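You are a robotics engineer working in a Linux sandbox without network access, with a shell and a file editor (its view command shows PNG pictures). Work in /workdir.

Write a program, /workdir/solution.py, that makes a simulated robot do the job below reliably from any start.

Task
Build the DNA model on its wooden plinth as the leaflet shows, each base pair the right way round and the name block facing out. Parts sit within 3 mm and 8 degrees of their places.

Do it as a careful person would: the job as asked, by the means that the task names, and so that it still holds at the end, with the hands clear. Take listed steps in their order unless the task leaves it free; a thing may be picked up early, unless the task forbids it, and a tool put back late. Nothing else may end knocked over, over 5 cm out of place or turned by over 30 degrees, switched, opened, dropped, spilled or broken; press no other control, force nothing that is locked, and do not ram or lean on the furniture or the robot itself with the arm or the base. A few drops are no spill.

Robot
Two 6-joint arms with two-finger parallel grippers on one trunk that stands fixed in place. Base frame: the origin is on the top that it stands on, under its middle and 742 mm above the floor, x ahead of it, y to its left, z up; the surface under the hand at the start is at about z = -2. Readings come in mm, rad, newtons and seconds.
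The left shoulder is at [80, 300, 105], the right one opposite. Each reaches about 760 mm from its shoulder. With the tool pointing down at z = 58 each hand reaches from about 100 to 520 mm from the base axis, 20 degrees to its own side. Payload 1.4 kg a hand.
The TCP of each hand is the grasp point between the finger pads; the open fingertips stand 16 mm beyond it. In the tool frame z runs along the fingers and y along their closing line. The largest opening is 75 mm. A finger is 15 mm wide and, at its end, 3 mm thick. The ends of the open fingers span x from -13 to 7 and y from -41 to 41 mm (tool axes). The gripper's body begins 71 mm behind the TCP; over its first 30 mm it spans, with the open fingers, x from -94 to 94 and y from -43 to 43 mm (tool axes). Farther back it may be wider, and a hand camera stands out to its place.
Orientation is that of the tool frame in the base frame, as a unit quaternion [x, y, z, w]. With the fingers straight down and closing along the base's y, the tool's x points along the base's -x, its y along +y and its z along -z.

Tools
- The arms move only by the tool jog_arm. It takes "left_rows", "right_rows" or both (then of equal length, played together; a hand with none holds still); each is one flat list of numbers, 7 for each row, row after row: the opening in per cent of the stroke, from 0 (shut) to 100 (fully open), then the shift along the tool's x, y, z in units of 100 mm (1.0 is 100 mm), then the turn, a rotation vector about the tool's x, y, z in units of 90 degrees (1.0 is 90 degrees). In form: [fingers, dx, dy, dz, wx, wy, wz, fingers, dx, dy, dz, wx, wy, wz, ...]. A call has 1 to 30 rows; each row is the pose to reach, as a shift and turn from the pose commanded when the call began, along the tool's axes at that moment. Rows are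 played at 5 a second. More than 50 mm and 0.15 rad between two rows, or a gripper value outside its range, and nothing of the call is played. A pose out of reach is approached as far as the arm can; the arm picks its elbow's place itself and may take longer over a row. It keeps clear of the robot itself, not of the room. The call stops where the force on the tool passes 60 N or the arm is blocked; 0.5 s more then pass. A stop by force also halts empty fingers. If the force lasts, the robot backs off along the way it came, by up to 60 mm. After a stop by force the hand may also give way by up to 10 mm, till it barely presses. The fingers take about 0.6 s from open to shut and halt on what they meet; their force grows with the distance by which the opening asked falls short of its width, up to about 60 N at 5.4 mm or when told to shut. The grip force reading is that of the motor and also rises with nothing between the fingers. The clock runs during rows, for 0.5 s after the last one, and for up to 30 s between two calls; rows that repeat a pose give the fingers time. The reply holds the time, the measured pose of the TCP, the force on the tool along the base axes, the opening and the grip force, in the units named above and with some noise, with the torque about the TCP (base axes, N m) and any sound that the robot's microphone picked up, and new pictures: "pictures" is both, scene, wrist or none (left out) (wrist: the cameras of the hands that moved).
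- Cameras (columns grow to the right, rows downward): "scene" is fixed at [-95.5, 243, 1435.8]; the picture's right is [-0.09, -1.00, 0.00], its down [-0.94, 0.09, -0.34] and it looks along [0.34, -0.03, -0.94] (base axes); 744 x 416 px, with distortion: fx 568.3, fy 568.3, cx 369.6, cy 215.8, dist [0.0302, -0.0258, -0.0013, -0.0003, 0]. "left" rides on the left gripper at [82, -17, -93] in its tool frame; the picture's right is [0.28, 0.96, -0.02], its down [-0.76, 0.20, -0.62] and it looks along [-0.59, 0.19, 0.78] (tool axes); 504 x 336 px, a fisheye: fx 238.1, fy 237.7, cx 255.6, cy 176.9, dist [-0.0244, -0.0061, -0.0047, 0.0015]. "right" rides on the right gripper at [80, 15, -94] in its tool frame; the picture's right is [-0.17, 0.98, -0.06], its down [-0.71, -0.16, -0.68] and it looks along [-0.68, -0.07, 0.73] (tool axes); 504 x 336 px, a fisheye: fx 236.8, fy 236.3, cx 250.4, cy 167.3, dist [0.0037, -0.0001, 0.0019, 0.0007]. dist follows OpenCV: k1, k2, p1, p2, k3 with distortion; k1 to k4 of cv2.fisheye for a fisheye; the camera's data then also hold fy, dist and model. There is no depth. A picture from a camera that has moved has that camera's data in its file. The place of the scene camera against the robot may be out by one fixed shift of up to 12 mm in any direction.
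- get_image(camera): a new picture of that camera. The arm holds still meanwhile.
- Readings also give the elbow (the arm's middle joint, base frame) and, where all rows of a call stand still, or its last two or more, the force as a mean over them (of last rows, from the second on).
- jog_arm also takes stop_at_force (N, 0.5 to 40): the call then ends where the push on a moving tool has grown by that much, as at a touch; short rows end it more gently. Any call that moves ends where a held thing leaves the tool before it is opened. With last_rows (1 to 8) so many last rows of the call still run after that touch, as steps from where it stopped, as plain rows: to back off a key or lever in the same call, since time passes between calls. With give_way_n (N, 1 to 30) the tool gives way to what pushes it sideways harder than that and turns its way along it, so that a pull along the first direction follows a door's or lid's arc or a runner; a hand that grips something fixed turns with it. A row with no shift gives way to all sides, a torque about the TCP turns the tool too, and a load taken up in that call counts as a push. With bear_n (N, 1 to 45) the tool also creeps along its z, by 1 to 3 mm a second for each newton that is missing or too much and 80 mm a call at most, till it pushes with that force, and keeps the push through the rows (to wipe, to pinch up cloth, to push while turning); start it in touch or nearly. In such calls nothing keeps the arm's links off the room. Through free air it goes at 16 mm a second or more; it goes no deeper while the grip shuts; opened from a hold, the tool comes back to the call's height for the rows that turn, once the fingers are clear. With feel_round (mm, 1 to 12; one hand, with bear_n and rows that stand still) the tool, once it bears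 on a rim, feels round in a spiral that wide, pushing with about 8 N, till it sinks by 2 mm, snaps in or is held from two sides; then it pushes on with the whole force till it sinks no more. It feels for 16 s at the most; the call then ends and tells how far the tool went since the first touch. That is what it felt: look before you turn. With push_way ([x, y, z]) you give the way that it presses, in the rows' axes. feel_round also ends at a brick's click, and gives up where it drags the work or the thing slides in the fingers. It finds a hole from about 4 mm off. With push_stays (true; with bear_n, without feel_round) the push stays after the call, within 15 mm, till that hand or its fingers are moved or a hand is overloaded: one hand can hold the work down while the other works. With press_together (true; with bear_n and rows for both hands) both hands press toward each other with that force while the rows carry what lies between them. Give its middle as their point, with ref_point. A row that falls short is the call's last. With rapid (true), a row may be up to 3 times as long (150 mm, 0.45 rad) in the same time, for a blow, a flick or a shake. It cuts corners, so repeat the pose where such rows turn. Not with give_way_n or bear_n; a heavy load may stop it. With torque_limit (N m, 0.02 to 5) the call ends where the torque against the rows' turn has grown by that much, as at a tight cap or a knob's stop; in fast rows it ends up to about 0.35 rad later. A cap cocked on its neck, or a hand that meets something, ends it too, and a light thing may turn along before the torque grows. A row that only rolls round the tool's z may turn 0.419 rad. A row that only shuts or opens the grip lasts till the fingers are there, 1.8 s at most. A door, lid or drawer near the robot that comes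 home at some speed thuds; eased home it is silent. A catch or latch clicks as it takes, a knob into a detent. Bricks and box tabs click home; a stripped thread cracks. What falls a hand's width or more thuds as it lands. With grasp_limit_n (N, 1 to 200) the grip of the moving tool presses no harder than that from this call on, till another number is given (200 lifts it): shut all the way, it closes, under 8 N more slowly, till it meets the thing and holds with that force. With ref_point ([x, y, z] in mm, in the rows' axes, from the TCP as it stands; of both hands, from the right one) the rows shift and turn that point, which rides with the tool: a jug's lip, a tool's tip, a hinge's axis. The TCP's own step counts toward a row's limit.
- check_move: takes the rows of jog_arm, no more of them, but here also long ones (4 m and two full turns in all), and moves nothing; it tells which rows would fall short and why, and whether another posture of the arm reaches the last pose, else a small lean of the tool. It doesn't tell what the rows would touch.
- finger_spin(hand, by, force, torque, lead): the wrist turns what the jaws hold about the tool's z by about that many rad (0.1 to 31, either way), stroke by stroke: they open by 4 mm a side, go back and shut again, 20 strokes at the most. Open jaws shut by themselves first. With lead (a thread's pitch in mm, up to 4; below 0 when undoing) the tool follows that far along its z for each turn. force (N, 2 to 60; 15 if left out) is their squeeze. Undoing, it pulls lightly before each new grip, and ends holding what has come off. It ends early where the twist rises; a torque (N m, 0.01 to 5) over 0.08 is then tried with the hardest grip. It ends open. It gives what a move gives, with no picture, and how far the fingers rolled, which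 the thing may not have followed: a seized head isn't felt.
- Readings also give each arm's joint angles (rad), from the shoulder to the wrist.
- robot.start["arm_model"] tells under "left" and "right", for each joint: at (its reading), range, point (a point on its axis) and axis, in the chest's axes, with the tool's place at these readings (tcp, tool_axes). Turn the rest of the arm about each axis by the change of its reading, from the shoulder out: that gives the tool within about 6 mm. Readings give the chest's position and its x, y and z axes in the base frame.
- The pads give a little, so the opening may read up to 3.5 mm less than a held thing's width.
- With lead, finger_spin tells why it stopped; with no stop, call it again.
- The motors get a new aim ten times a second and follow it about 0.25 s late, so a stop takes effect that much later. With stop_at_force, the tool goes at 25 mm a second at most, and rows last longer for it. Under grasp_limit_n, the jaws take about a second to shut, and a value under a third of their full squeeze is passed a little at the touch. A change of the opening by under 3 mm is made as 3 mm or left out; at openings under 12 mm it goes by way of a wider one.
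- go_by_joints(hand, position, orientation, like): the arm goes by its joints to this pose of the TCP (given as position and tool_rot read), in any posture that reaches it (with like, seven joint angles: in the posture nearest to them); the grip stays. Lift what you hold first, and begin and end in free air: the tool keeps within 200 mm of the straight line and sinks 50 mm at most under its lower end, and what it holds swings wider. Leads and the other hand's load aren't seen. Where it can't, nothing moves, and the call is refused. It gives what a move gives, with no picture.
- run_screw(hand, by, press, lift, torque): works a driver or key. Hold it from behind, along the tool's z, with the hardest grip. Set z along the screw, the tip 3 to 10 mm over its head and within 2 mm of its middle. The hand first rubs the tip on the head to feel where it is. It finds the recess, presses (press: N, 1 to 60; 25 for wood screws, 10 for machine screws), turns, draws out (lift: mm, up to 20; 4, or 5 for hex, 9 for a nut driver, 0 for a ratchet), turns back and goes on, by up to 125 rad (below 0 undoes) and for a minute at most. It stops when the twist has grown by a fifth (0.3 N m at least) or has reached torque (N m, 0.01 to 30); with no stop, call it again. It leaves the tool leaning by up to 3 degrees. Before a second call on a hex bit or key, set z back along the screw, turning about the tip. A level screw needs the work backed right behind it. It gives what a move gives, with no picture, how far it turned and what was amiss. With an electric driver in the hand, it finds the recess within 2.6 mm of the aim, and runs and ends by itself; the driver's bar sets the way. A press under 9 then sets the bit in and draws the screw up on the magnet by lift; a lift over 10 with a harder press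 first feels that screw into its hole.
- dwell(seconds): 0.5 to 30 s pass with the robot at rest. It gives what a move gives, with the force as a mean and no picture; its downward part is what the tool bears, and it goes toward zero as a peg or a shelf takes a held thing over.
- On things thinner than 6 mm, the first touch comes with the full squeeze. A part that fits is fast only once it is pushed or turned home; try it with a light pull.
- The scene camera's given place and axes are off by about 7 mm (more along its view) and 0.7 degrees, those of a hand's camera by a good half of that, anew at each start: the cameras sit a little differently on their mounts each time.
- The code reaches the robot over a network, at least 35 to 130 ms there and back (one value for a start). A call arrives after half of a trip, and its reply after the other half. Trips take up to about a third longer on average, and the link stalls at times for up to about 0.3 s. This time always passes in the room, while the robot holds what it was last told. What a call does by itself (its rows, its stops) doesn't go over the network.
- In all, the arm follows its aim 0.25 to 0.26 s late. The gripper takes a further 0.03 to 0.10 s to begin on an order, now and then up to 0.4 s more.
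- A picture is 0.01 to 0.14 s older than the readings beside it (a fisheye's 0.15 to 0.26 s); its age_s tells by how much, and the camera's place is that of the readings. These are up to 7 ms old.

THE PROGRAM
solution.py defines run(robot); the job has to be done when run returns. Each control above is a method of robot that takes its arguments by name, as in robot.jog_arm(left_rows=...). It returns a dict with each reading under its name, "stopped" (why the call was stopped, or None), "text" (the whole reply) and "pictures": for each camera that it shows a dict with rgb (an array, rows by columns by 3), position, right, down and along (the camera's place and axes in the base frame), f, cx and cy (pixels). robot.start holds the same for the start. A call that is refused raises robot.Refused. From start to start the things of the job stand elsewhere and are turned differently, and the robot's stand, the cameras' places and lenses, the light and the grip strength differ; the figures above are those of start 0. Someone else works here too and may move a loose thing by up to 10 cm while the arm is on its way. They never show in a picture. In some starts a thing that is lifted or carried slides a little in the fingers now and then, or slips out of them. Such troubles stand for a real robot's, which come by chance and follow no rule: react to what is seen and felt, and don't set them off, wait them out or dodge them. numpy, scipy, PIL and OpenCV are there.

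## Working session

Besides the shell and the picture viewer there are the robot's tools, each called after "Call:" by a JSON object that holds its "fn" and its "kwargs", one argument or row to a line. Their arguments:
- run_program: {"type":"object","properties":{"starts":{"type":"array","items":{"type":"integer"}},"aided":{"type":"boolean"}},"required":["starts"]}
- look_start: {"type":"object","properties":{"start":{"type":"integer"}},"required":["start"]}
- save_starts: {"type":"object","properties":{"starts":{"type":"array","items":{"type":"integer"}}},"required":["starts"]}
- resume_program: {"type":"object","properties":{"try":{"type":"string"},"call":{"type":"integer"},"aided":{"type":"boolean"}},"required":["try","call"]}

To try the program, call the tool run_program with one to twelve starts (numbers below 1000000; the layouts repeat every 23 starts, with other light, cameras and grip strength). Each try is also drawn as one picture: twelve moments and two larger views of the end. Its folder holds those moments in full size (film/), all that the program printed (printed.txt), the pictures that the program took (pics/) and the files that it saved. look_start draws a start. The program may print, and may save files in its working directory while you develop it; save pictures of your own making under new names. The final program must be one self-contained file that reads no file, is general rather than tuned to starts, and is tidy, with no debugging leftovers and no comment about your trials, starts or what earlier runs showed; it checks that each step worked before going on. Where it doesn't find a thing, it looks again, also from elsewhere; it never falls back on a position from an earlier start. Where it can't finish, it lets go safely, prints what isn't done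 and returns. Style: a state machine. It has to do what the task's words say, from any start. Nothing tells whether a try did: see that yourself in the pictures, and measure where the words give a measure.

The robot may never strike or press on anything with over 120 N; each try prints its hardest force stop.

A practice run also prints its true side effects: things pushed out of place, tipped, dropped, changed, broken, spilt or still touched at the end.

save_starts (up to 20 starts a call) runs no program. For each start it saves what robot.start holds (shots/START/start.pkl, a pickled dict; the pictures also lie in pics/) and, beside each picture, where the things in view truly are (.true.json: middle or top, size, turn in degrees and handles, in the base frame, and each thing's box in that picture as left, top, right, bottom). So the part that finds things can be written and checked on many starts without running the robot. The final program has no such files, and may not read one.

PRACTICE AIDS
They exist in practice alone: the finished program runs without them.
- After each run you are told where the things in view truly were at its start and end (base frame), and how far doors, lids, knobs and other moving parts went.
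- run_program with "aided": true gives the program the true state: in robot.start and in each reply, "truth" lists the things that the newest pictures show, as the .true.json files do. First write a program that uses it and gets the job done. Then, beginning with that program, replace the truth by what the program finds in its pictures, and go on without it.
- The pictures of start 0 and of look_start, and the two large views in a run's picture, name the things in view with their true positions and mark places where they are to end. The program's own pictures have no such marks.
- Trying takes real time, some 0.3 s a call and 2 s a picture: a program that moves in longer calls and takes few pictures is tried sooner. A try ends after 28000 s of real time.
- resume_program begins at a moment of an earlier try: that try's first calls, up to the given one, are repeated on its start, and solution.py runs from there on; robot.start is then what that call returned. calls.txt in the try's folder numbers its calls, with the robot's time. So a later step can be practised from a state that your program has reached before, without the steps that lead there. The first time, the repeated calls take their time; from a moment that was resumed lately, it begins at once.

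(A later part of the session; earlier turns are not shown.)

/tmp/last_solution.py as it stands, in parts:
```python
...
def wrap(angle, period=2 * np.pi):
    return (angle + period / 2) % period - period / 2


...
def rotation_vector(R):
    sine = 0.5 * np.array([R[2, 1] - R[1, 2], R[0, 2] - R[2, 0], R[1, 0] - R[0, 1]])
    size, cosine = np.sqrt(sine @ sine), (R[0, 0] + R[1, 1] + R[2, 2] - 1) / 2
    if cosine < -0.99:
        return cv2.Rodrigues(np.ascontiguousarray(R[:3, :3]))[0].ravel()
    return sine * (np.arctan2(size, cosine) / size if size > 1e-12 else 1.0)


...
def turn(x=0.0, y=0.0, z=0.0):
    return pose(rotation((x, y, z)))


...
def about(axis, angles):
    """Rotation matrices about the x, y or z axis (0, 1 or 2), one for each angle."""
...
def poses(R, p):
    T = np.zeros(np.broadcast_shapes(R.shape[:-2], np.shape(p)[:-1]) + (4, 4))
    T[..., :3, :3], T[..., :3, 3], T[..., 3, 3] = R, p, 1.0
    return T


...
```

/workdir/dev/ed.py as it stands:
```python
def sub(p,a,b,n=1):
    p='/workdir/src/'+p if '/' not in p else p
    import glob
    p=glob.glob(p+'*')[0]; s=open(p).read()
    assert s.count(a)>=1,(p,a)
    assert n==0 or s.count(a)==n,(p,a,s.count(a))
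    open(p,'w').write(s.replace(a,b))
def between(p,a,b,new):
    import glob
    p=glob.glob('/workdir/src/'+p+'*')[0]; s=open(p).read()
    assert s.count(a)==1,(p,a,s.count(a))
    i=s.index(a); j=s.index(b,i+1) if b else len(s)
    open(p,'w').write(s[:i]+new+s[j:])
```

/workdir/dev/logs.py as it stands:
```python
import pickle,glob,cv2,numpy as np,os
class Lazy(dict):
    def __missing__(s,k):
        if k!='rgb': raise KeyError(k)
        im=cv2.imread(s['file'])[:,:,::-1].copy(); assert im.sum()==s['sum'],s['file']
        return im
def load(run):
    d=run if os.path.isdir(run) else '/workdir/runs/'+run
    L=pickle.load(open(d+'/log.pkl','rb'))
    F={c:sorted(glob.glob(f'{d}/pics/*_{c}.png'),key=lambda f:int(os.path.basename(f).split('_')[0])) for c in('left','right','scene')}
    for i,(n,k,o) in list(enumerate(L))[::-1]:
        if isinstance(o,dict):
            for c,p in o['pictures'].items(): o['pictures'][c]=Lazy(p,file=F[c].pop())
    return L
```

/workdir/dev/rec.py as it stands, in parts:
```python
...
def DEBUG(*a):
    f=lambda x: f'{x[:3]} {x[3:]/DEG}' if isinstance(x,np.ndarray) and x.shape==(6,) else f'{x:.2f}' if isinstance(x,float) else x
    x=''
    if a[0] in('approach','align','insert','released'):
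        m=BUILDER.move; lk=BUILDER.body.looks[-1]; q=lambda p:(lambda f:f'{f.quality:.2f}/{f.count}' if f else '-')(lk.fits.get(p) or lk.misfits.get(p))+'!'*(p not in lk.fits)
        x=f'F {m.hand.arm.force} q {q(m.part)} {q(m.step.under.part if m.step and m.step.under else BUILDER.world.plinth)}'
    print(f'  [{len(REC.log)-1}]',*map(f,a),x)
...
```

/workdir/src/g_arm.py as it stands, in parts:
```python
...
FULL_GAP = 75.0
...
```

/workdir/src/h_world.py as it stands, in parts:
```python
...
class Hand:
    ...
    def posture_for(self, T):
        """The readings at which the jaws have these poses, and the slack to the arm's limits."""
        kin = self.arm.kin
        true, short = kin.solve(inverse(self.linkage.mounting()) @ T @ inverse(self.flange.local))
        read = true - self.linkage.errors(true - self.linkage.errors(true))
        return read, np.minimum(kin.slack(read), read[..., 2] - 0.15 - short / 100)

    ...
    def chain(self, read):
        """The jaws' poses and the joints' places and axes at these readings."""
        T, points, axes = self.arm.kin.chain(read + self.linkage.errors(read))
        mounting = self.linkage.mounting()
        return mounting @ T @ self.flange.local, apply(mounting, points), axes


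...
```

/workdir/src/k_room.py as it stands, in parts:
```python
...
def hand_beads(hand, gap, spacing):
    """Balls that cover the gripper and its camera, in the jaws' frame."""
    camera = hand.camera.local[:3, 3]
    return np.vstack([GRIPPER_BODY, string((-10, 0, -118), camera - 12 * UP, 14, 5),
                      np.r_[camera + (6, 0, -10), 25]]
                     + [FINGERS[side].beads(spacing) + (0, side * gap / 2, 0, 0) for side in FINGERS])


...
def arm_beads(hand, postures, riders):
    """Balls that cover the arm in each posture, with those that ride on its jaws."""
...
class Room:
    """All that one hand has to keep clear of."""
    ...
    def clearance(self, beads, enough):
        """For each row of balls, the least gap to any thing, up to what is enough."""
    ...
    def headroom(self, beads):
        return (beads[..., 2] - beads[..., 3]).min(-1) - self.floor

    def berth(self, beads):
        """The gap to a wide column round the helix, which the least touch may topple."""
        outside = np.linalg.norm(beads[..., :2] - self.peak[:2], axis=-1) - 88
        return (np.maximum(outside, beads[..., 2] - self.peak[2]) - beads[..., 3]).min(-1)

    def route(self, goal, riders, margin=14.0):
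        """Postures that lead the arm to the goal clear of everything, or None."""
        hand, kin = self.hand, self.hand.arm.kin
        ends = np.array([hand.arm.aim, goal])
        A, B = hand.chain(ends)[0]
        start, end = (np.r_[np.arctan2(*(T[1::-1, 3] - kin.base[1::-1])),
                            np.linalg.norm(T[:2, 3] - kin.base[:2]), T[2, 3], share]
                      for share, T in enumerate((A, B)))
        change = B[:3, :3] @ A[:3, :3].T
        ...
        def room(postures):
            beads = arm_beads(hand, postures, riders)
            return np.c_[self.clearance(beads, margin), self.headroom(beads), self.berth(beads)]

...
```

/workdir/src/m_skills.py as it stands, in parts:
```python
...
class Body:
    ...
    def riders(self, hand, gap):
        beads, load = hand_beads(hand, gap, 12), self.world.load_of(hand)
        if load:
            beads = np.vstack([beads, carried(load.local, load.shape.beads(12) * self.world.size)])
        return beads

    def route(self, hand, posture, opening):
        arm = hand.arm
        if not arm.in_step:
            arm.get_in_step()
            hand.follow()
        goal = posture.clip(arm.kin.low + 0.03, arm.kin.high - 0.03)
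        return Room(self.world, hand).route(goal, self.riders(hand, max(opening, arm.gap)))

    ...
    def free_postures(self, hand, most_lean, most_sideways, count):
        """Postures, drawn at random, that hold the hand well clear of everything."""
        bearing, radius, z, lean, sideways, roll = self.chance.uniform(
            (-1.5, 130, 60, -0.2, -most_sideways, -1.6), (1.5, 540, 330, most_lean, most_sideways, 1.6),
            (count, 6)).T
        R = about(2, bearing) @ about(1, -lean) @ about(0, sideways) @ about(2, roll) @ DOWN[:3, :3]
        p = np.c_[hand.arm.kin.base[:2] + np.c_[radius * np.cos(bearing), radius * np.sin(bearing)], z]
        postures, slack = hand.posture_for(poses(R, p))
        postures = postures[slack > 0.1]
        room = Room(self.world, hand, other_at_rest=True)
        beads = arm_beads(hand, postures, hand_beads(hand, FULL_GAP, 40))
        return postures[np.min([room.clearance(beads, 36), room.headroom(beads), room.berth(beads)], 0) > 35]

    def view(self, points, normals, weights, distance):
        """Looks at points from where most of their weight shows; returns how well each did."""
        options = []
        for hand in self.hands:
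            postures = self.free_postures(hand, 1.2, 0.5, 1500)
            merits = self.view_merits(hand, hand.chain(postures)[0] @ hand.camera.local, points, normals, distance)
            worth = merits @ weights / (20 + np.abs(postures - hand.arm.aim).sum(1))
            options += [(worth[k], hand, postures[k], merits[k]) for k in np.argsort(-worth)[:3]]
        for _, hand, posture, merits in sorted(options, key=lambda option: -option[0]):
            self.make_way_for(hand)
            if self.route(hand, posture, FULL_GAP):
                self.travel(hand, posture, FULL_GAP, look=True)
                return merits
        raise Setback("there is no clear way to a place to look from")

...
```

```bash
cd /workdir && PYTHONPATH=dev python - <<'E'
from ed import *
between('k_','    def route(self, goal',None,'''    def gaps(self, postures, riders, enough):
        """For each posture: the clearance, the headroom and the berth."""
        beads = arm_beads(self.hand, postures, riders)
        return np.c_[self.clearance(beads, enough), self.headroom(beads), self.berth(beads)]


class Route:
    """Seeks a smooth way for an arm to a goal posture.

    A way is a Bezier curve in bearing, radius, height and the share of the hand's turn.
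    """

    MARGIN = 18.0
    LOWEST, HIGHEST = (-2.4, 20, 0, 0), (2.4, 680, 520, 1)

    def __init__(self, room, goal, riders):
        self.room, self.hand, self.riders = room, room.hand, riders
        self.ends = np.array([self.hand.arm.aim, goal])
        jaws = self.hand.chain(self.ends)[0]
        x, y = (jaws[:, :2, 3] - self.hand.arm.kin.base[:2]).T
        self.start, self.end = np.c_[np.arctan2(y, x), np.hypot(x, y), jaws[:, 2, 3], (0, 1)]
        self.attitude, change = jaws[0, :3, :3], jaws[1, :3, :3] @ jaws[0, :3, :3].T
        by_joints = np.diff(self.ends[:, 0] - self.ends[:, 5])[0]
        yaw = np.arctan2(change[1, 0] - change[0, 1], change[0, 0] + change[1, 1])
        self.yaw = by_joints + wrap(yaw - by_joints)
        self.tilt = rotation_vector(about(2, -self.yaw) @ change)
        self.gaps_at_ends = room.gaps(self.ends, riders, self.MARGIN)

    def curve(self, handles):
        """Points along a curve at even distances, and those distances."""
        t = np.linspace(0, 1, 100)[:, None]
        fine = ((1 - t) ** 3 * self.start + t ** 3 * self.end
                + 3 * t * (1 - t) * ((1 - t) * handles[0] + t * handles[1]))
        steps = np.diff(fine, axis=0) * (1, 1, 1, 100 * (abs(self.yaw) + np.linalg.norm(self.tilt)))
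        steps[:, 0] *= fine[1:, 1]
        gone = np.r_[0, np.cumsum(np.linalg.norm(steps, axis=1) + 1e-6)]
        marks = np.linspace(0, gone[-1], int(gone[-1] / 15) + 2)
        return np.array([np.interp(marks, gone, column) for column in fine.T]), marks

    def postures(self, bearing, radius, z, share):
        kin = self.hand.arm.kin
        R = about(2, self.yaw * share) @ Rotation.from_rotvec(np.outer(share, self.tilt)).as_matrix()
        p = np.c_[kin.base[0] + radius * np.cos(bearing), kin.base[1] + radius * np.sin(bearing), z]
        return self.hand.posture_for(poses(R @ self.attitude, p))[0].clip(
            np.minimum(kin.low + 0.04, self.ends.min(0)), np.maximum(kin.high - 0.04, self.ends.max(0)))

    def weigh(self, handles, to_beat):
        """A way's cost, whether it is safe, and its postures. Short, low and roomy ways are cheap."""
        points, marks = self.curve(handles)
        cost = marks[-1] * (1 + points[2].mean() / 200)
        if cost > to_beat:
            return np.inf, False, None
        postures = self.postures(*points)
        if np.abs(np.diff(postures, axis=0)).max() > 0.5 or postures[:, 2].min() < 0.1:
            return np.inf, False, None
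        from_ends = np.array([marks, marks[::-1]])[..., None]
        wanted = (self.gaps_at_ends[:, None] + from_ends * (0.3, 0.3, 0.1)).min(0).clip(None, self.MARGIN)
        lack = (wanted - self.room.gaps(postures, self.riders, self.MARGIN)).clip(0)
        return cost + (lack ** 2).sum(0) @ (10, 10, 2), (lack <= 1 + 0.3 * wanted.clip(0))[:, :2].all(), postures

    def find(self):
        """The postures of the best way found, or None."""
        chance = np.random.default_rng(0)
        handles = self.start + np.c_[[1 / 3, 2 / 3]] * (self.end - self.start)
        least, safe, postures = self.weigh(handles, np.inf)
        for trial in range(700):
            if safe and trial >= 90:
                break
            stir = chance.normal(0, (0.2, 70, 60, 0.4), (2, 4))
            if trial < 30 or (trial % 2 and not safe):
                detour = stir + (0, chance.normal(-50, 160), chance.exponential(150), 0)
                tried = self.start + np.sort(chance.uniform(-0.4, 1.4, (2, 1)).clip(0, 1), 0) * (self.end - self.start)
                tried += chance.uniform() * detour
            else:
                tried = handles + chance.uniform(0.1, 0.7) * stir
            tried = tried.clip(self.LOWEST, self.HIGHEST)
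            outcome = self.weigh(tried, least if safe else np.inf)
            if (not outcome[1], outcome[0]) < (not safe, least):
                handles, (least, safe, postures) = tried, outcome
        DEBUG("route", trial, np.r_[self.gaps_at_ends[:, 2], self.room.gaps(postures, self.riders, 18).min(0)].round()) if postures is not None and (trial > 90 or self.room.gaps(postures, self.riders, 18)[:, 2].min() < min(16, *self.gaps_at_ends[:, 2]) - 8) else 0
        return [*postures[1:-1], self.ends[1]] if safe else None


''')
sub('m_','return Room(self.world, hand).route(goal, self.riders(hand, max(opening, arm.gap)))','return Route(Room(self.world, hand), goal, self.riders(hand, max(opening, arm.gap))).find()')
between('m_','''        beads = arm_beads(hand, postures, hand_beads(hand, FULL_GAP, 40))''','    def view(self','''        return postures[room.gaps(postures, hand_beads(hand, FULL_GAP, 40), 36).min(1) > 35]

''')
E
(python dev/dry.py 007_start1 007_start3 & python dev/dry.py 010_start6 010_start12; wait); grep -h route view/dry_{007_start1,007_start3,010_start6,010_start12}.txt | cut -c1-100 | head -20
```

```text
010_start6 t 33 moves 24 pics 143 rows 2048 worst 7.13 [] The model is built.
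007_start1 t 39 moves 26 pics 151 rows 2259 worst 6.09 [] The model is built.
010_start12 t 32 moves 23 pics 139 rows 1894 worst 5.86 [] The model is built.
007_start3 t 34 moves 22 pics 136 rows 1908 worst 17.73 [] The model is built.
  [274] route 90 [57. 12. 18. 38. -7.] 
  [237] route 90 [54. 41. 17. 38. -1.] 
  [237] route 90 [54. 41. 17. 38. -1.] 
```

```bash
cd /workdir && wc -l src/*
```

```text
    90 src/a_geometry.py
   154 src/b_solids.py
   104 src/c_kit.py
   228 src/d_view.py
    84 src/f_kinematics.py
    92 src/g_arm.py
   278 src/h_world.py
   196 src/i_look.py
   122 src/j_leaflet.py
   169 src/k_room.py
   160 src/l_plan.py
   160 src/m_skills.py
   338 src/n_machine.py
  2175 total
```

```bash
cd /workdir && cat src/n_machine.py
```

```text
# ---------------------------------------------------------------------------
# The state machine
# ---------------------------------------------------------------------------


class Builder:
    """Each state is a method that does one thing, checks it and returns the next state."""

    MOST_SETBACKS, MOST_SEARCHES = 10, 14

    def __init__(self, robot):
        self.robot, self.body = robot, Body(robot)
        self.world = self.body.world
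        self.planner = Planner(self.world)
        self.steps = leaflet_steps(STRAND)
        self.move, self.no_block_at = None, []
        self.setbacks = self.searches = 0

    def run(self):
        state = self.survey
        while state:
            try:
                state = state()
            except (Setback, self.robot.Refused) as trouble:
                print("Setback:", trouble)
                self.setbacks += 1
                state = self.recover if self.setbacks <= self.MOST_SETBACKS else self.finish

    # -- Finding things ------------------------------------------------------

    def survey(self):
        """Both hands look over the table from high up."""
        body, world = self.body, self.world
        for hand in body.hands:
            hand.arm.get_in_step()
        for view in ((35, 300, 200, 16), (-35, 300, 200, 16), (-50, 170, 160, 4), (0, 170, 160, 4),
                     (50, 170, 160, 4)):
            body.perform({hand: [(posture, FULL_GAP) for posture in hand.arm.paced([hand.overview(*view)], 38)]
                          for hand in body.hands}, look=True)
        world.leaflet = find_leaflet(world, body.looks)
        for look in body.looks:
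            world.curiosity *= 1 - 0.7 * body.view_merits(look.hand, look.camera()[None], self.cells(), UP, 330)[0]
        self.look_for_block(body.looks)
        return self.choose

    def cells(self):
        return np.c_[self.world.cells, np.full(len(self.world.cells), self.world.floor)]

    def look_for_block(self, looks):
        place = find_block(self.world, looks, self.no_block_at)
        if place is not None:
            block = self.world.add(BLOCK, place)
            self.world.belief.forget(block, spread((2.5, 2.5, 0.1), (0.1, 0.1, 3)))

    def missing(self):
        """The kinds of which fewer loose parts are known than the open steps need."""
        wanted = [PLINTH] + [step.kind for step in self.steps if not step.part]
        return [kind for kind in KINDS if len(self.world.loose(kind)) < wanted.count(kind)]

    def search(self):
        """One more look at the table, where a missing part is most likely."""
        self.searches += 1
        self.world.curiosity *= 1 - 0.7 * self.body.view(self.cells(), UP, self.world.curiosity, 330)
        if BLOCK in self.missing():
            self.look_for_block(self.body.looks[-1 - min(self.searches, 3):])
        return self.choose

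    def read_lettering(self, block, sides):
        """Looks at one of the block's long sides; returns that side and whether the name is on it."""
        for _ in range(3):
            normals = np.outer(sides, block.pose()[:3, 1])
            self.body.view(block.pose()[:3, 3] + 8 * normals + 10 * UP, normals, np.ones(len(sides)), 190)
            if block not in self.world.parts:
                break
            if self.body.sees(block):
                side, darkness = lettering(self.body.looks[-1], block)
                DEBUG("lettering", side, darkness)
                if abs(darkness - 0.11) > 0.04:
                    return side, darkness > 0.11
        return None, False

    def find_front(self):
        """Finds out which side of the name block bears the name, and makes that its -y side."""
        block = self.world.handled = self.world.loose(BLOCK)[0]
        side, named = self.read_lettering(block, (-1, 1))
        if side is None:
            self.no_block_at.append(block.pose()[:2, 3])
            self.give_up_on(block)
        if named == (side > 0):
            block.put(block.parent, block.local @ turn(z=np.pi), spread((1, 1, 0.1), (0.1, 0.1, 1)))
        block.turn_known = True
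        return self.choose

    def give_up_on(self, part):
        if part in self.world.parts:
            self.world.lose(part)
        raise Setback("the %s is not where it was" % part.kind.name)

    # -- Deciding ------------------------------------------------------------

    def choose(self):
        """Decides on the next move toward the first open step of the leaflet."""
        world, planner = self.world, self.planner
        step = next((step for step in self.steps if not step.part), None)
        if step is None:
            return self.inspect
        parts = world.loose(step.kind)
        needed_now = not (parts and world.plinth)
        if self.missing() and self.searches < (self.MOST_SEARCHES if needed_now else 2):
            return self.search
        if needed_now:
            print("The %s was not found." % (step.kind if world.plinth else PLINTH).name)
            return self.finish
        if step.kind is BLOCK and not parts[0].turn_known:
            return self.find_front
        hemmed = planner.hemmed_in()
        urgent = ([part for part in parts if part.parent is world.plinth]
                  or [part for part in parts if part in hemmed])
        self.move = planner.supply(step, urgent) if urgent else None
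        if step.under and step.under.under:
            for part in hemmed:
                self.move = self.move or (planner.clear_away(part) if part.relays < 2 else None)
        self.move = self.move or planner.supply(step, parts)
        if not self.move:
            raise Setback("no hand can bring %s to its place" % step.name)
        return self.approach

    # -- Taking a part -------------------------------------------------------

    def approach(self):
        """Brings the open jaws down around the part, by sight."""
        body, move = self.body, self.move
        hand, part = move.hand, move.part
        body.make_way_for(hand)
        self.world.handled = part
        hover = hand.reach(shift(z=PICK_HOVER) @ part.pose(), move.grip)[0]
        body.travel(hand, hover, move.width + JAW_PLAY, look=True)
        for tolerance in (0.0, 2.0, 2.2, 2.5, 3.2):
            if not body.sees(part):
                self.give_up_on(part)
            off = (hand.jaws.pose() @ inverse(move.grip) - part.pose())[:3, 3]
            DEBUG("approach", off)
            if np.linalg.norm(off[:2]) < 1.4 * tolerance and abs(off[2]) < tolerance:
                return self.grasp
            way = [shift(z=z) @ part.pose() for z in (0.8 * off[2], 0.1 * off[2], 0.0)]
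            body.glide(hand, way, move.grip, 6, look=True)
        raise Setback("the jaws do not get around the %s" % part.kind.name)

    def holds(self):
        return abs(self.move.hand.arm.gap + 1 - self.move.width) < 3.5

    def grasp(self):
        """Shuts the jaws, checks the width between them and lifts."""
        move = self.move
        hand, part = move.hand, move.part
        in_jaws = inverse(hand.jaws.pose()) @ part.pose()
        planned = inverse(move.grip)
        self.body.set_jaws(hand, 0.0)
        if not self.holds():
            raise Setback("the jaws did not shut on the %s" % part.kind.name)
        # The pads centre the part and square it with themselves.
        lean = rotation_vector(in_jaws[:3, :3] @ planned[:3, :3].T)[1]
        in_jaws = pose(turn(y=lean) @ planned, in_jaws[:3, 3] * (1, 0, 1))
        part.put(hand.jaws, in_jaws @ turn(z=move.twin_turn), spread(0.7, 0.7))
        self.body.rise(hand, PICK_HOVER)
        return self.carry if part.turn_known else self.find_slot

    def find_slot(self):
        """Shows the cap's underside to the other hand's camera, to learn how its slot lies."""
        hand, cap = self.move.hand, self.move.part
        for _ in range(4):
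            self.body.present(hand, cap)
            yaw, match = slot_in(self.body.looks[-1], cap)
            DEBUG("slot", yaw / DEG, match)
            self.body.make_way_for(hand)
            if match > 0.6:
                cap.put(hand.jaws, cap.local @ turn(z=yaw), spread(0.7, 0.7))
                self.move.spot, cap.turn_known = self.move.spot @ turn(z=yaw), True
                return self.carry
        raise Setback("the slot in the cap does not show")

    # -- Putting it in its place ---------------------------------------------

    def goal(self):
        return seat_of(self.world, self.move.step) if self.move.step else self.move.spot

    def entry(self):
        return self.move.step.entry * self.world.size

    def offset(self):
        """The twist from the goal to the part."""
        off = to_twist(inverse(self.goal()) @ self.move.part.pose())
        off[5] = wrap(off[5], self.move.part.kind.fit_symmetry)
        return off

    def check_load(self):
        if not self.holds():
            raise Setback("the %s has slipped out of the fingers" % self.move.part.kind.name)
        if not self.body.sees(self.move.part):
            raise Setback("the %s does not sit in the fingers as it did" % self.move.part.kind.name)

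    def steer(self, offsets, step, look=False, touching=False):
        """Takes the held part through poses relative to its goal."""
        if touching:
            self.world.belief.loosen(self.world.plinth, spread((0.4, 0.4, 0), (0, 0, 0.3)))
            for part in self.world.parts:
                if part.built_in:
                    self.world.belief.loosen(part, spread((1, 1, 0.1), (0.3, 0.3, 1)) * part.local[2, 3] / 300)
        self.body.glide(self.move.hand, [self.goal() @ T for T in offsets], inverse(self.move.part.local),
                        step, look, touching)

    def carry(self):
        """Takes the part over its goal, and checks that both are as expected."""
        move = self.move
        height = self.entry() + SEAT_HOVER if move.step else PICK_HOVER
        for _ in range(3):
            posture, lean = move.hand.reach(shift(z=height) @ self.goal(), inverse(move.part.local))
            if lean == np.inf:
                raise Setback("the %s cannot be put down with this grip" % move.part.kind.name)
            self.body.travel(move.hand, posture, look=True)
            self.check_load()
            if np.linalg.norm(self.offset()[:2]) < 12:
                break
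        if not move.step:
            return self.set_down
        if not self.body.sees(move.step.under.part if move.step.under else self.world.plinth):
            raise Setback("the seat for %s does not show" % move.step.name)
        return self.align

    def set_down(self):
        """Stands the part on the table, to be taken again."""
        move = self.move
        beads = carried(move.spot[None], move.part.shape.beads(8) * self.world.size)
        if Room(self.world, move.hand).clearance(beads, 5)[0] < 5:
            raise Setback("the spot for the %s is no longer free" % move.part.kind.name)
        self.steer([shift(z=6), shift(z=2), shift(z=-1.5)], 5)
        move.part.relays += 1
        T = move.part.pose()
        move.part.put(self.world.table, shift(*T[:2, 3]) @ turn(z=yaw_of(T)),
                      spread((1, 1, 0.1), (0.1, 0.1, 1.5)))
        self.let_go()
        if not self.body.sees(move.part):
            self.give_up_on(move.part)
        return self.choose

    def align(self):
        """Centres the part just above its seat, by sight."""
        tolerance = 0.5 if self.move.part.kind is BLOCK else 0.9
        for gap in (3.5, 2.5, 2.0, 2.0):
            self.steer([shift(z=self.entry() + gap)], 4, look=True)
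            self.check_load()
            off = self.offset()
            DEBUG("align", off)
            if np.abs(off[:2]).max() < tolerance and abs(off[5]) < 1.2 * tolerance * DEG:
                break
        return self.insert

    def insert(self):
        """Lowers the part with a light push, and eases it about where it catches."""
        move = self.move
        # Every further attempt comes down a little differently.
        miss = from_twist(self.body.chance.normal(0, spread((0.4, 0.4, 0), (0, 0, 1))) * min(move.attempts, 2))
        move.attempts += 1
        self.steer([miss @ shift(z=self.entry() + 1), miss @ shift(z=self.entry() - 4)], 1.5)
        catches = 0
        for _ in range(8):
            height = self.offset()[2]
            aim = max(height - 7, -3.0)
            self.steer([shift(z=aim)], 2, look=aim < -2, touching=True)
            DEBUG("insert", aim, self.offset())
            if self.offset()[2] < 1.3 and aim < -2:
                return self.release
            if self.offset()[2] > height - 2:
                catches += 1
                if catches > 2:
                    break
                angles = np.arange(10) * np.pi / 4
                circle = [shift(1.8 * catches * np.cos(a), 1.8 * catches * np.sin(a), aim + 2)
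                          @ turn(z=1.5 * catches * DEG * np.sin(1.5 * a)) for a in angles]
                self.steer(circle + [shift(z=aim + 2)], 4, look=True, touching=True)
        self.steer([shift(z=self.entry() + 8)], 3, look=True, touching=True)
        if move.attempts >= 4:
            raise Setback("%s does not go home" % move.step.name)
        return self.align

    def let_go(self):
        self.body.set_jaws(self.move.hand, self.move.width + JAW_PLAY)
        self.body.rise(self.move.hand, PICK_HOVER - 6, look=True)

    def release(self):
        """Lets go, and checks from above that the part sits in its place."""
        part, plinth = self.move.part, self.world.plinth
        part.put(plinth, inverse(plinth.pose()) @ self.goal(), spread((0.7, 0.7, 0.5), (0.4, 0.4, 1.2)))
        self.let_go()
        if not self.body.sees(part):
            self.give_up_on(part)
        off = self.offset()
        DEBUG("released", off)
        if np.abs(off[:3]).max() > 1.8 or np.linalg.norm(off[3:]) > 5 * DEG:
            raise Setback("%s does not sit right" % self.move.step.name)
        self.move.step.part, part.built_in = part, True
        self.setbacks = self.searches = 0
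        return self.choose

    # -- Setbacks and the end ------------------------------------------------

    def recover(self):
        """Gets the hand into free air; what it still holds is stood on the table to start afresh."""
        move, world = self.move, self.world
        if move is None:
            return self.search
        hand, part = move.hand, move.part
        if world.load_of(hand) and self.holds():
            self.body.rise(hand, 10, look=True)
            move.step, move.spot = None, self.planner.refuge(hand, part)
            return self.carry
        if world.load_of(hand):
            world.lose(part)
        self.move = None
        self.body.set_jaws(hand, move.width + JAW_PLAY)
        self.body.rise(hand, PICK_HOVER, look=True)
        return self.choose

    def inspect(self):
        return self.finish

    def finish(self):
        """Takes the hands clear and tells what is not done."""
        try:
            self.body.make_way_for(None)
        except (Setback, self.robot.Refused) as trouble:
            print("The hands stay where they are:", trouble)
        undone = [step.name for step in self.steps if not step.part]
        print("Not done: " + ", ".join(undone) + "." if undone else "The model is built.")


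def run(robot):
    Builder(robot).run()
```

```bash
cd /workdir && cat src/m_skills.py
```

```text
# ---------------------------------------------------------------------------
# Moving and looking
# ---------------------------------------------------------------------------


class Setback(Exception):
    """A step did not work out; the state machine decides how to go on."""


def straight(A, B, step):
    """Poses from A to B, at most step mm or half as many degrees apart."""
    twist = to_twist(inverse(A) @ B)
    count = int(max(np.linalg.norm(twist[:3]), 2 * np.linalg.norm(twist[3:]) / DEG) / step) + 1
    return [A @ from_twist(twist * k / count) for k in range(1, count + 1)]


class Body:
    """The robot's two arms and eyes, working on the shared picture of the world."""

    def __init__(self, robot):
        self.world = World([Arm(robot, side) for side in ("left", "right")], robot.start)
        self.robot, self.hands, self.chance = robot, self.world.hands, np.random.default_rng(0)
        self.looks = [Look(self.world, hand, robot.start["pictures"][hand.arm.side]) for hand in self.hands]

    def sees(self, part):
        return part in self.looks[-1].fits

    def perform(self, scripts, look=False):
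        rest = 1 if look else 0
        reply = play(self.robot, {hand.arm: script + script[-1:] * rest for hand, script in scripts.items()}, look)
        for hand in scripts:
            hand.follow()
        if reply["stopped"]:
            raise Setback("the arm was stopped: " + reply["stopped"])
        for hand in scripts if look else ():
            if self.world.handled:
                self.world.belief.widen(self.world.handled, self.world.leeway(self.world.handled, 0.3, 0.3))
            self.looks = self.looks[-15:] + [Look(self.world, hand, reply["pictures"][hand.arm.side])]

    def riders(self, hand, gap):
        beads, load = hand_beads(hand, gap, 12), self.world.load_of(hand)
        if load:
            beads = np.vstack([beads, carried(load.local, load.shape.beads(12) * self.world.size)])
        return beads

    def route(self, hand, posture, opening):
        arm = hand.arm
        if not arm.in_step:
            arm.get_in_step()
            hand.follow()
        goal = posture.clip(arm.kin.low + 0.03, arm.kin.high - 0.03)
        return Route(Room(self.world, hand), goal, self.riders(hand, max(opening, arm.gap))).find()

    def travel(self, hand, posture, opening=None, look=False):
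        """Goes to a posture through free air."""
        opening = hand.arm.opening if opening is None else opening
        way = self.route(hand, posture, opening)
        if way is None:
            raise Setback("there is no clear way for the %s arm" % hand.arm.side)
        stride = 28 if self.world.load_of(hand) else 38
        self.perform({hand: [(each, opening) for each in hand.arm.paced(way, stride)]}, look)

    def make_way_for(self, hand):
        """Sends every other hand to rest."""
        for other in self.hands:
            if other is not hand and np.abs(other.arm.aim - other.rest).max() > 0.05:
                self.travel(other, other.rest)

    def glide(self, hand, targets, grip, step, look=False, touching=False):
        """Takes a gripped frame straight through poses, making up for each joint's dead travel.

        In free air the way starts where the hand is. In touch it starts where the hand was bound
        for, so that the push does not build up from call to call.
        """
        arm = hand.arm
        start = hand.bound_for if touching else hand.jaws.pose()
        way = [start @ inverse(grip)]
        for target in targets:
            way += straight(way[-1], target, step)
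        dead = (arm.STICKING - hand.linkage.values[6:12]).clip(0)
        stray = (0.0 if touching else 0.5) * (arm.aim - arm.lag - arm.read)
        at, aim, heading, script = hand.posture_for(start)[0], arm.aim, arm.lag / arm.STICKING, []
        for posture in hand.reach(np.array(way[1:]), grip)[0]:
            change = posture - at
            moving = (np.abs(change) > 8e-4) | (change * heading > 0.6 * np.abs(change))
            aim = aim + moving * (change - stray + (np.sign(change) - heading) * dead)
            at, heading, stray = at + moving * change, np.where(moving, np.sign(change), heading), stray * ~moving
            script.append((aim.clip(arm.kin.low + 0.01, arm.kin.high - 0.01), arm.opening))
        hand.bound_for = hand.chain(at)[0]
        self.perform({hand: script}, look)

    def rise(self, hand, height, look=False):
        tips = shift(z=14)
        self.glide(hand, [shift(z=height) @ hand.jaws.pose() @ tips], inverse(tips), 8, look)

    def set_jaws(self, hand, opening, look=False):
        self.perform({hand: [(hand.arm.aim, opening)] * 3}, look)

    def view_merits(self, hand, cameras, points, normals, distance):
        """For each camera pose and point: how squarely and closely the point would show."""
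        picture = Picture(self.robot.start["pictures"][hand.arm.side])
        sight = points - cameras[:, None, :3, 3]
        seen, far = sight @ cameras[:, :3, :3], np.linalg.norm(sight, axis=2)
        back = inverse(hand.camera.local)
        fingers = [(FINGERS[side], back @ shift(y=side * FULL_GAP / 2), 1.0) for side in FINGERS]
        grid = np.indices(picture.size // 8).T * 8 + 4
        free = picture.inside(grid, 16) & (trace(fingers, picture.rays(grid.reshape(-1, 2)))[1] < 0).reshape(grid.shape[:2])
        free = cv2.erode(free.astype(np.float32), np.ones((5, 5), np.uint8))
        shown = cv2.remap(free, picture.pixels(seen).astype(np.float32) / 8 - 0.5, None, cv2.INTER_LINEAR)
        squareness = (-1.3 * (sight * normals).sum(2) / far).clip(0, 1)
        return shown * squareness * np.minimum(1.0, distance / far) ** 3

    def free_postures(self, hand, most_lean, most_sideways, count):
        """Postures, drawn at random, that hold the hand well clear of everything."""
        bearing, radius, z, lean, sideways, roll = self.chance.uniform(
            (-1.5, 130, 60, -0.2, -most_sideways, -1.6), (1.5, 540, 330, most_lean, most_sideways, 1.6),
            (count, 6)).T
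        R = about(2, bearing) @ about(1, -lean) @ about(0, sideways) @ about(2, roll) @ DOWN[:3, :3]
        p = np.c_[hand.arm.kin.base[:2] + np.c_[radius * np.cos(bearing), radius * np.sin(bearing)], z]
        postures, slack = hand.posture_for(poses(R, p))
        postures = postures[slack > 0.1]
        room = Room(self.world, hand, other_at_rest=True)
        return postures[room.gaps(postures, hand_beads(hand, FULL_GAP, 40), 36).min(1) > 35]

    def view(self, points, normals, weights, distance):
        """Looks at points from where most of their weight shows; returns how well each did."""
        options = []
        for hand in self.hands:
            postures = self.free_postures(hand, 1.2, 0.5, 1500)
            merits = self.view_merits(hand, hand.chain(postures)[0] @ hand.camera.local, points, normals, distance)
            worth = merits @ weights / (20 + np.abs(postures - hand.arm.aim).sum(1))
            options += [(worth[k], hand, postures[k], merits[k]) for k in np.argsort(-worth)[:3]]
        for _, hand, posture, merits in sorted(options, key=lambda option: -option[0]):
            self.make_way_for(hand)
            if self.route(hand, posture, FULL_GAP):
                self.travel(hand, posture, FULL_GAP, look=True)
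                return merits
        raise Setback("there is no clear way to a place to look from")

    def present(self, hand, part):
        """Turns the underside of a held part to the other hand's camera, low over the table."""
        viewer = self.world.other(hand)
        holds, views = self.free_postures(hand, 2.0, 1.4, 5000), self.free_postures(viewer, 1.5, 1.0, 2500)
        places = hand.chain(holds)[0] @ part.local
        low = (places[:, 2, 3] < 180) & (np.abs(places[:, 1, 3]) < 300) & self.world.is_table(places[:, :2, 3])
        holds, places = holds[low], places[low]
        cameras = viewer.chain(views)[0] @ viewer.camera.local
        worth = self.view_merits(viewer, cameras, places[:, :3, 3], -0.7 * places[:, :3, 2], 150) ** 2
        worth /= 100 + places[:, 2, 3]
        for view, hold in zip(*np.unravel_index(np.argsort(-worth, axis=None)[:3000], worth.shape)):
            own = arm_beads(hand, holds[hold], self.riders(hand, hand.arm.gap))
            other = arm_beads(viewer, views[view], self.riders(viewer, FULL_GAP))
            if ((cdist(own[:, :3], other[:, :3]) - own[:, 3:] - other[:, 3]).min() > 45
                    and self.route(hand, holds[hold], 0.0)):
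                self.travel(hand, holds[hold])
                self.travel(viewer, views[view], FULL_GAP, look=True)
                return
        raise Setback("the hands cannot meet to look under the %s" % part.kind.name)
```

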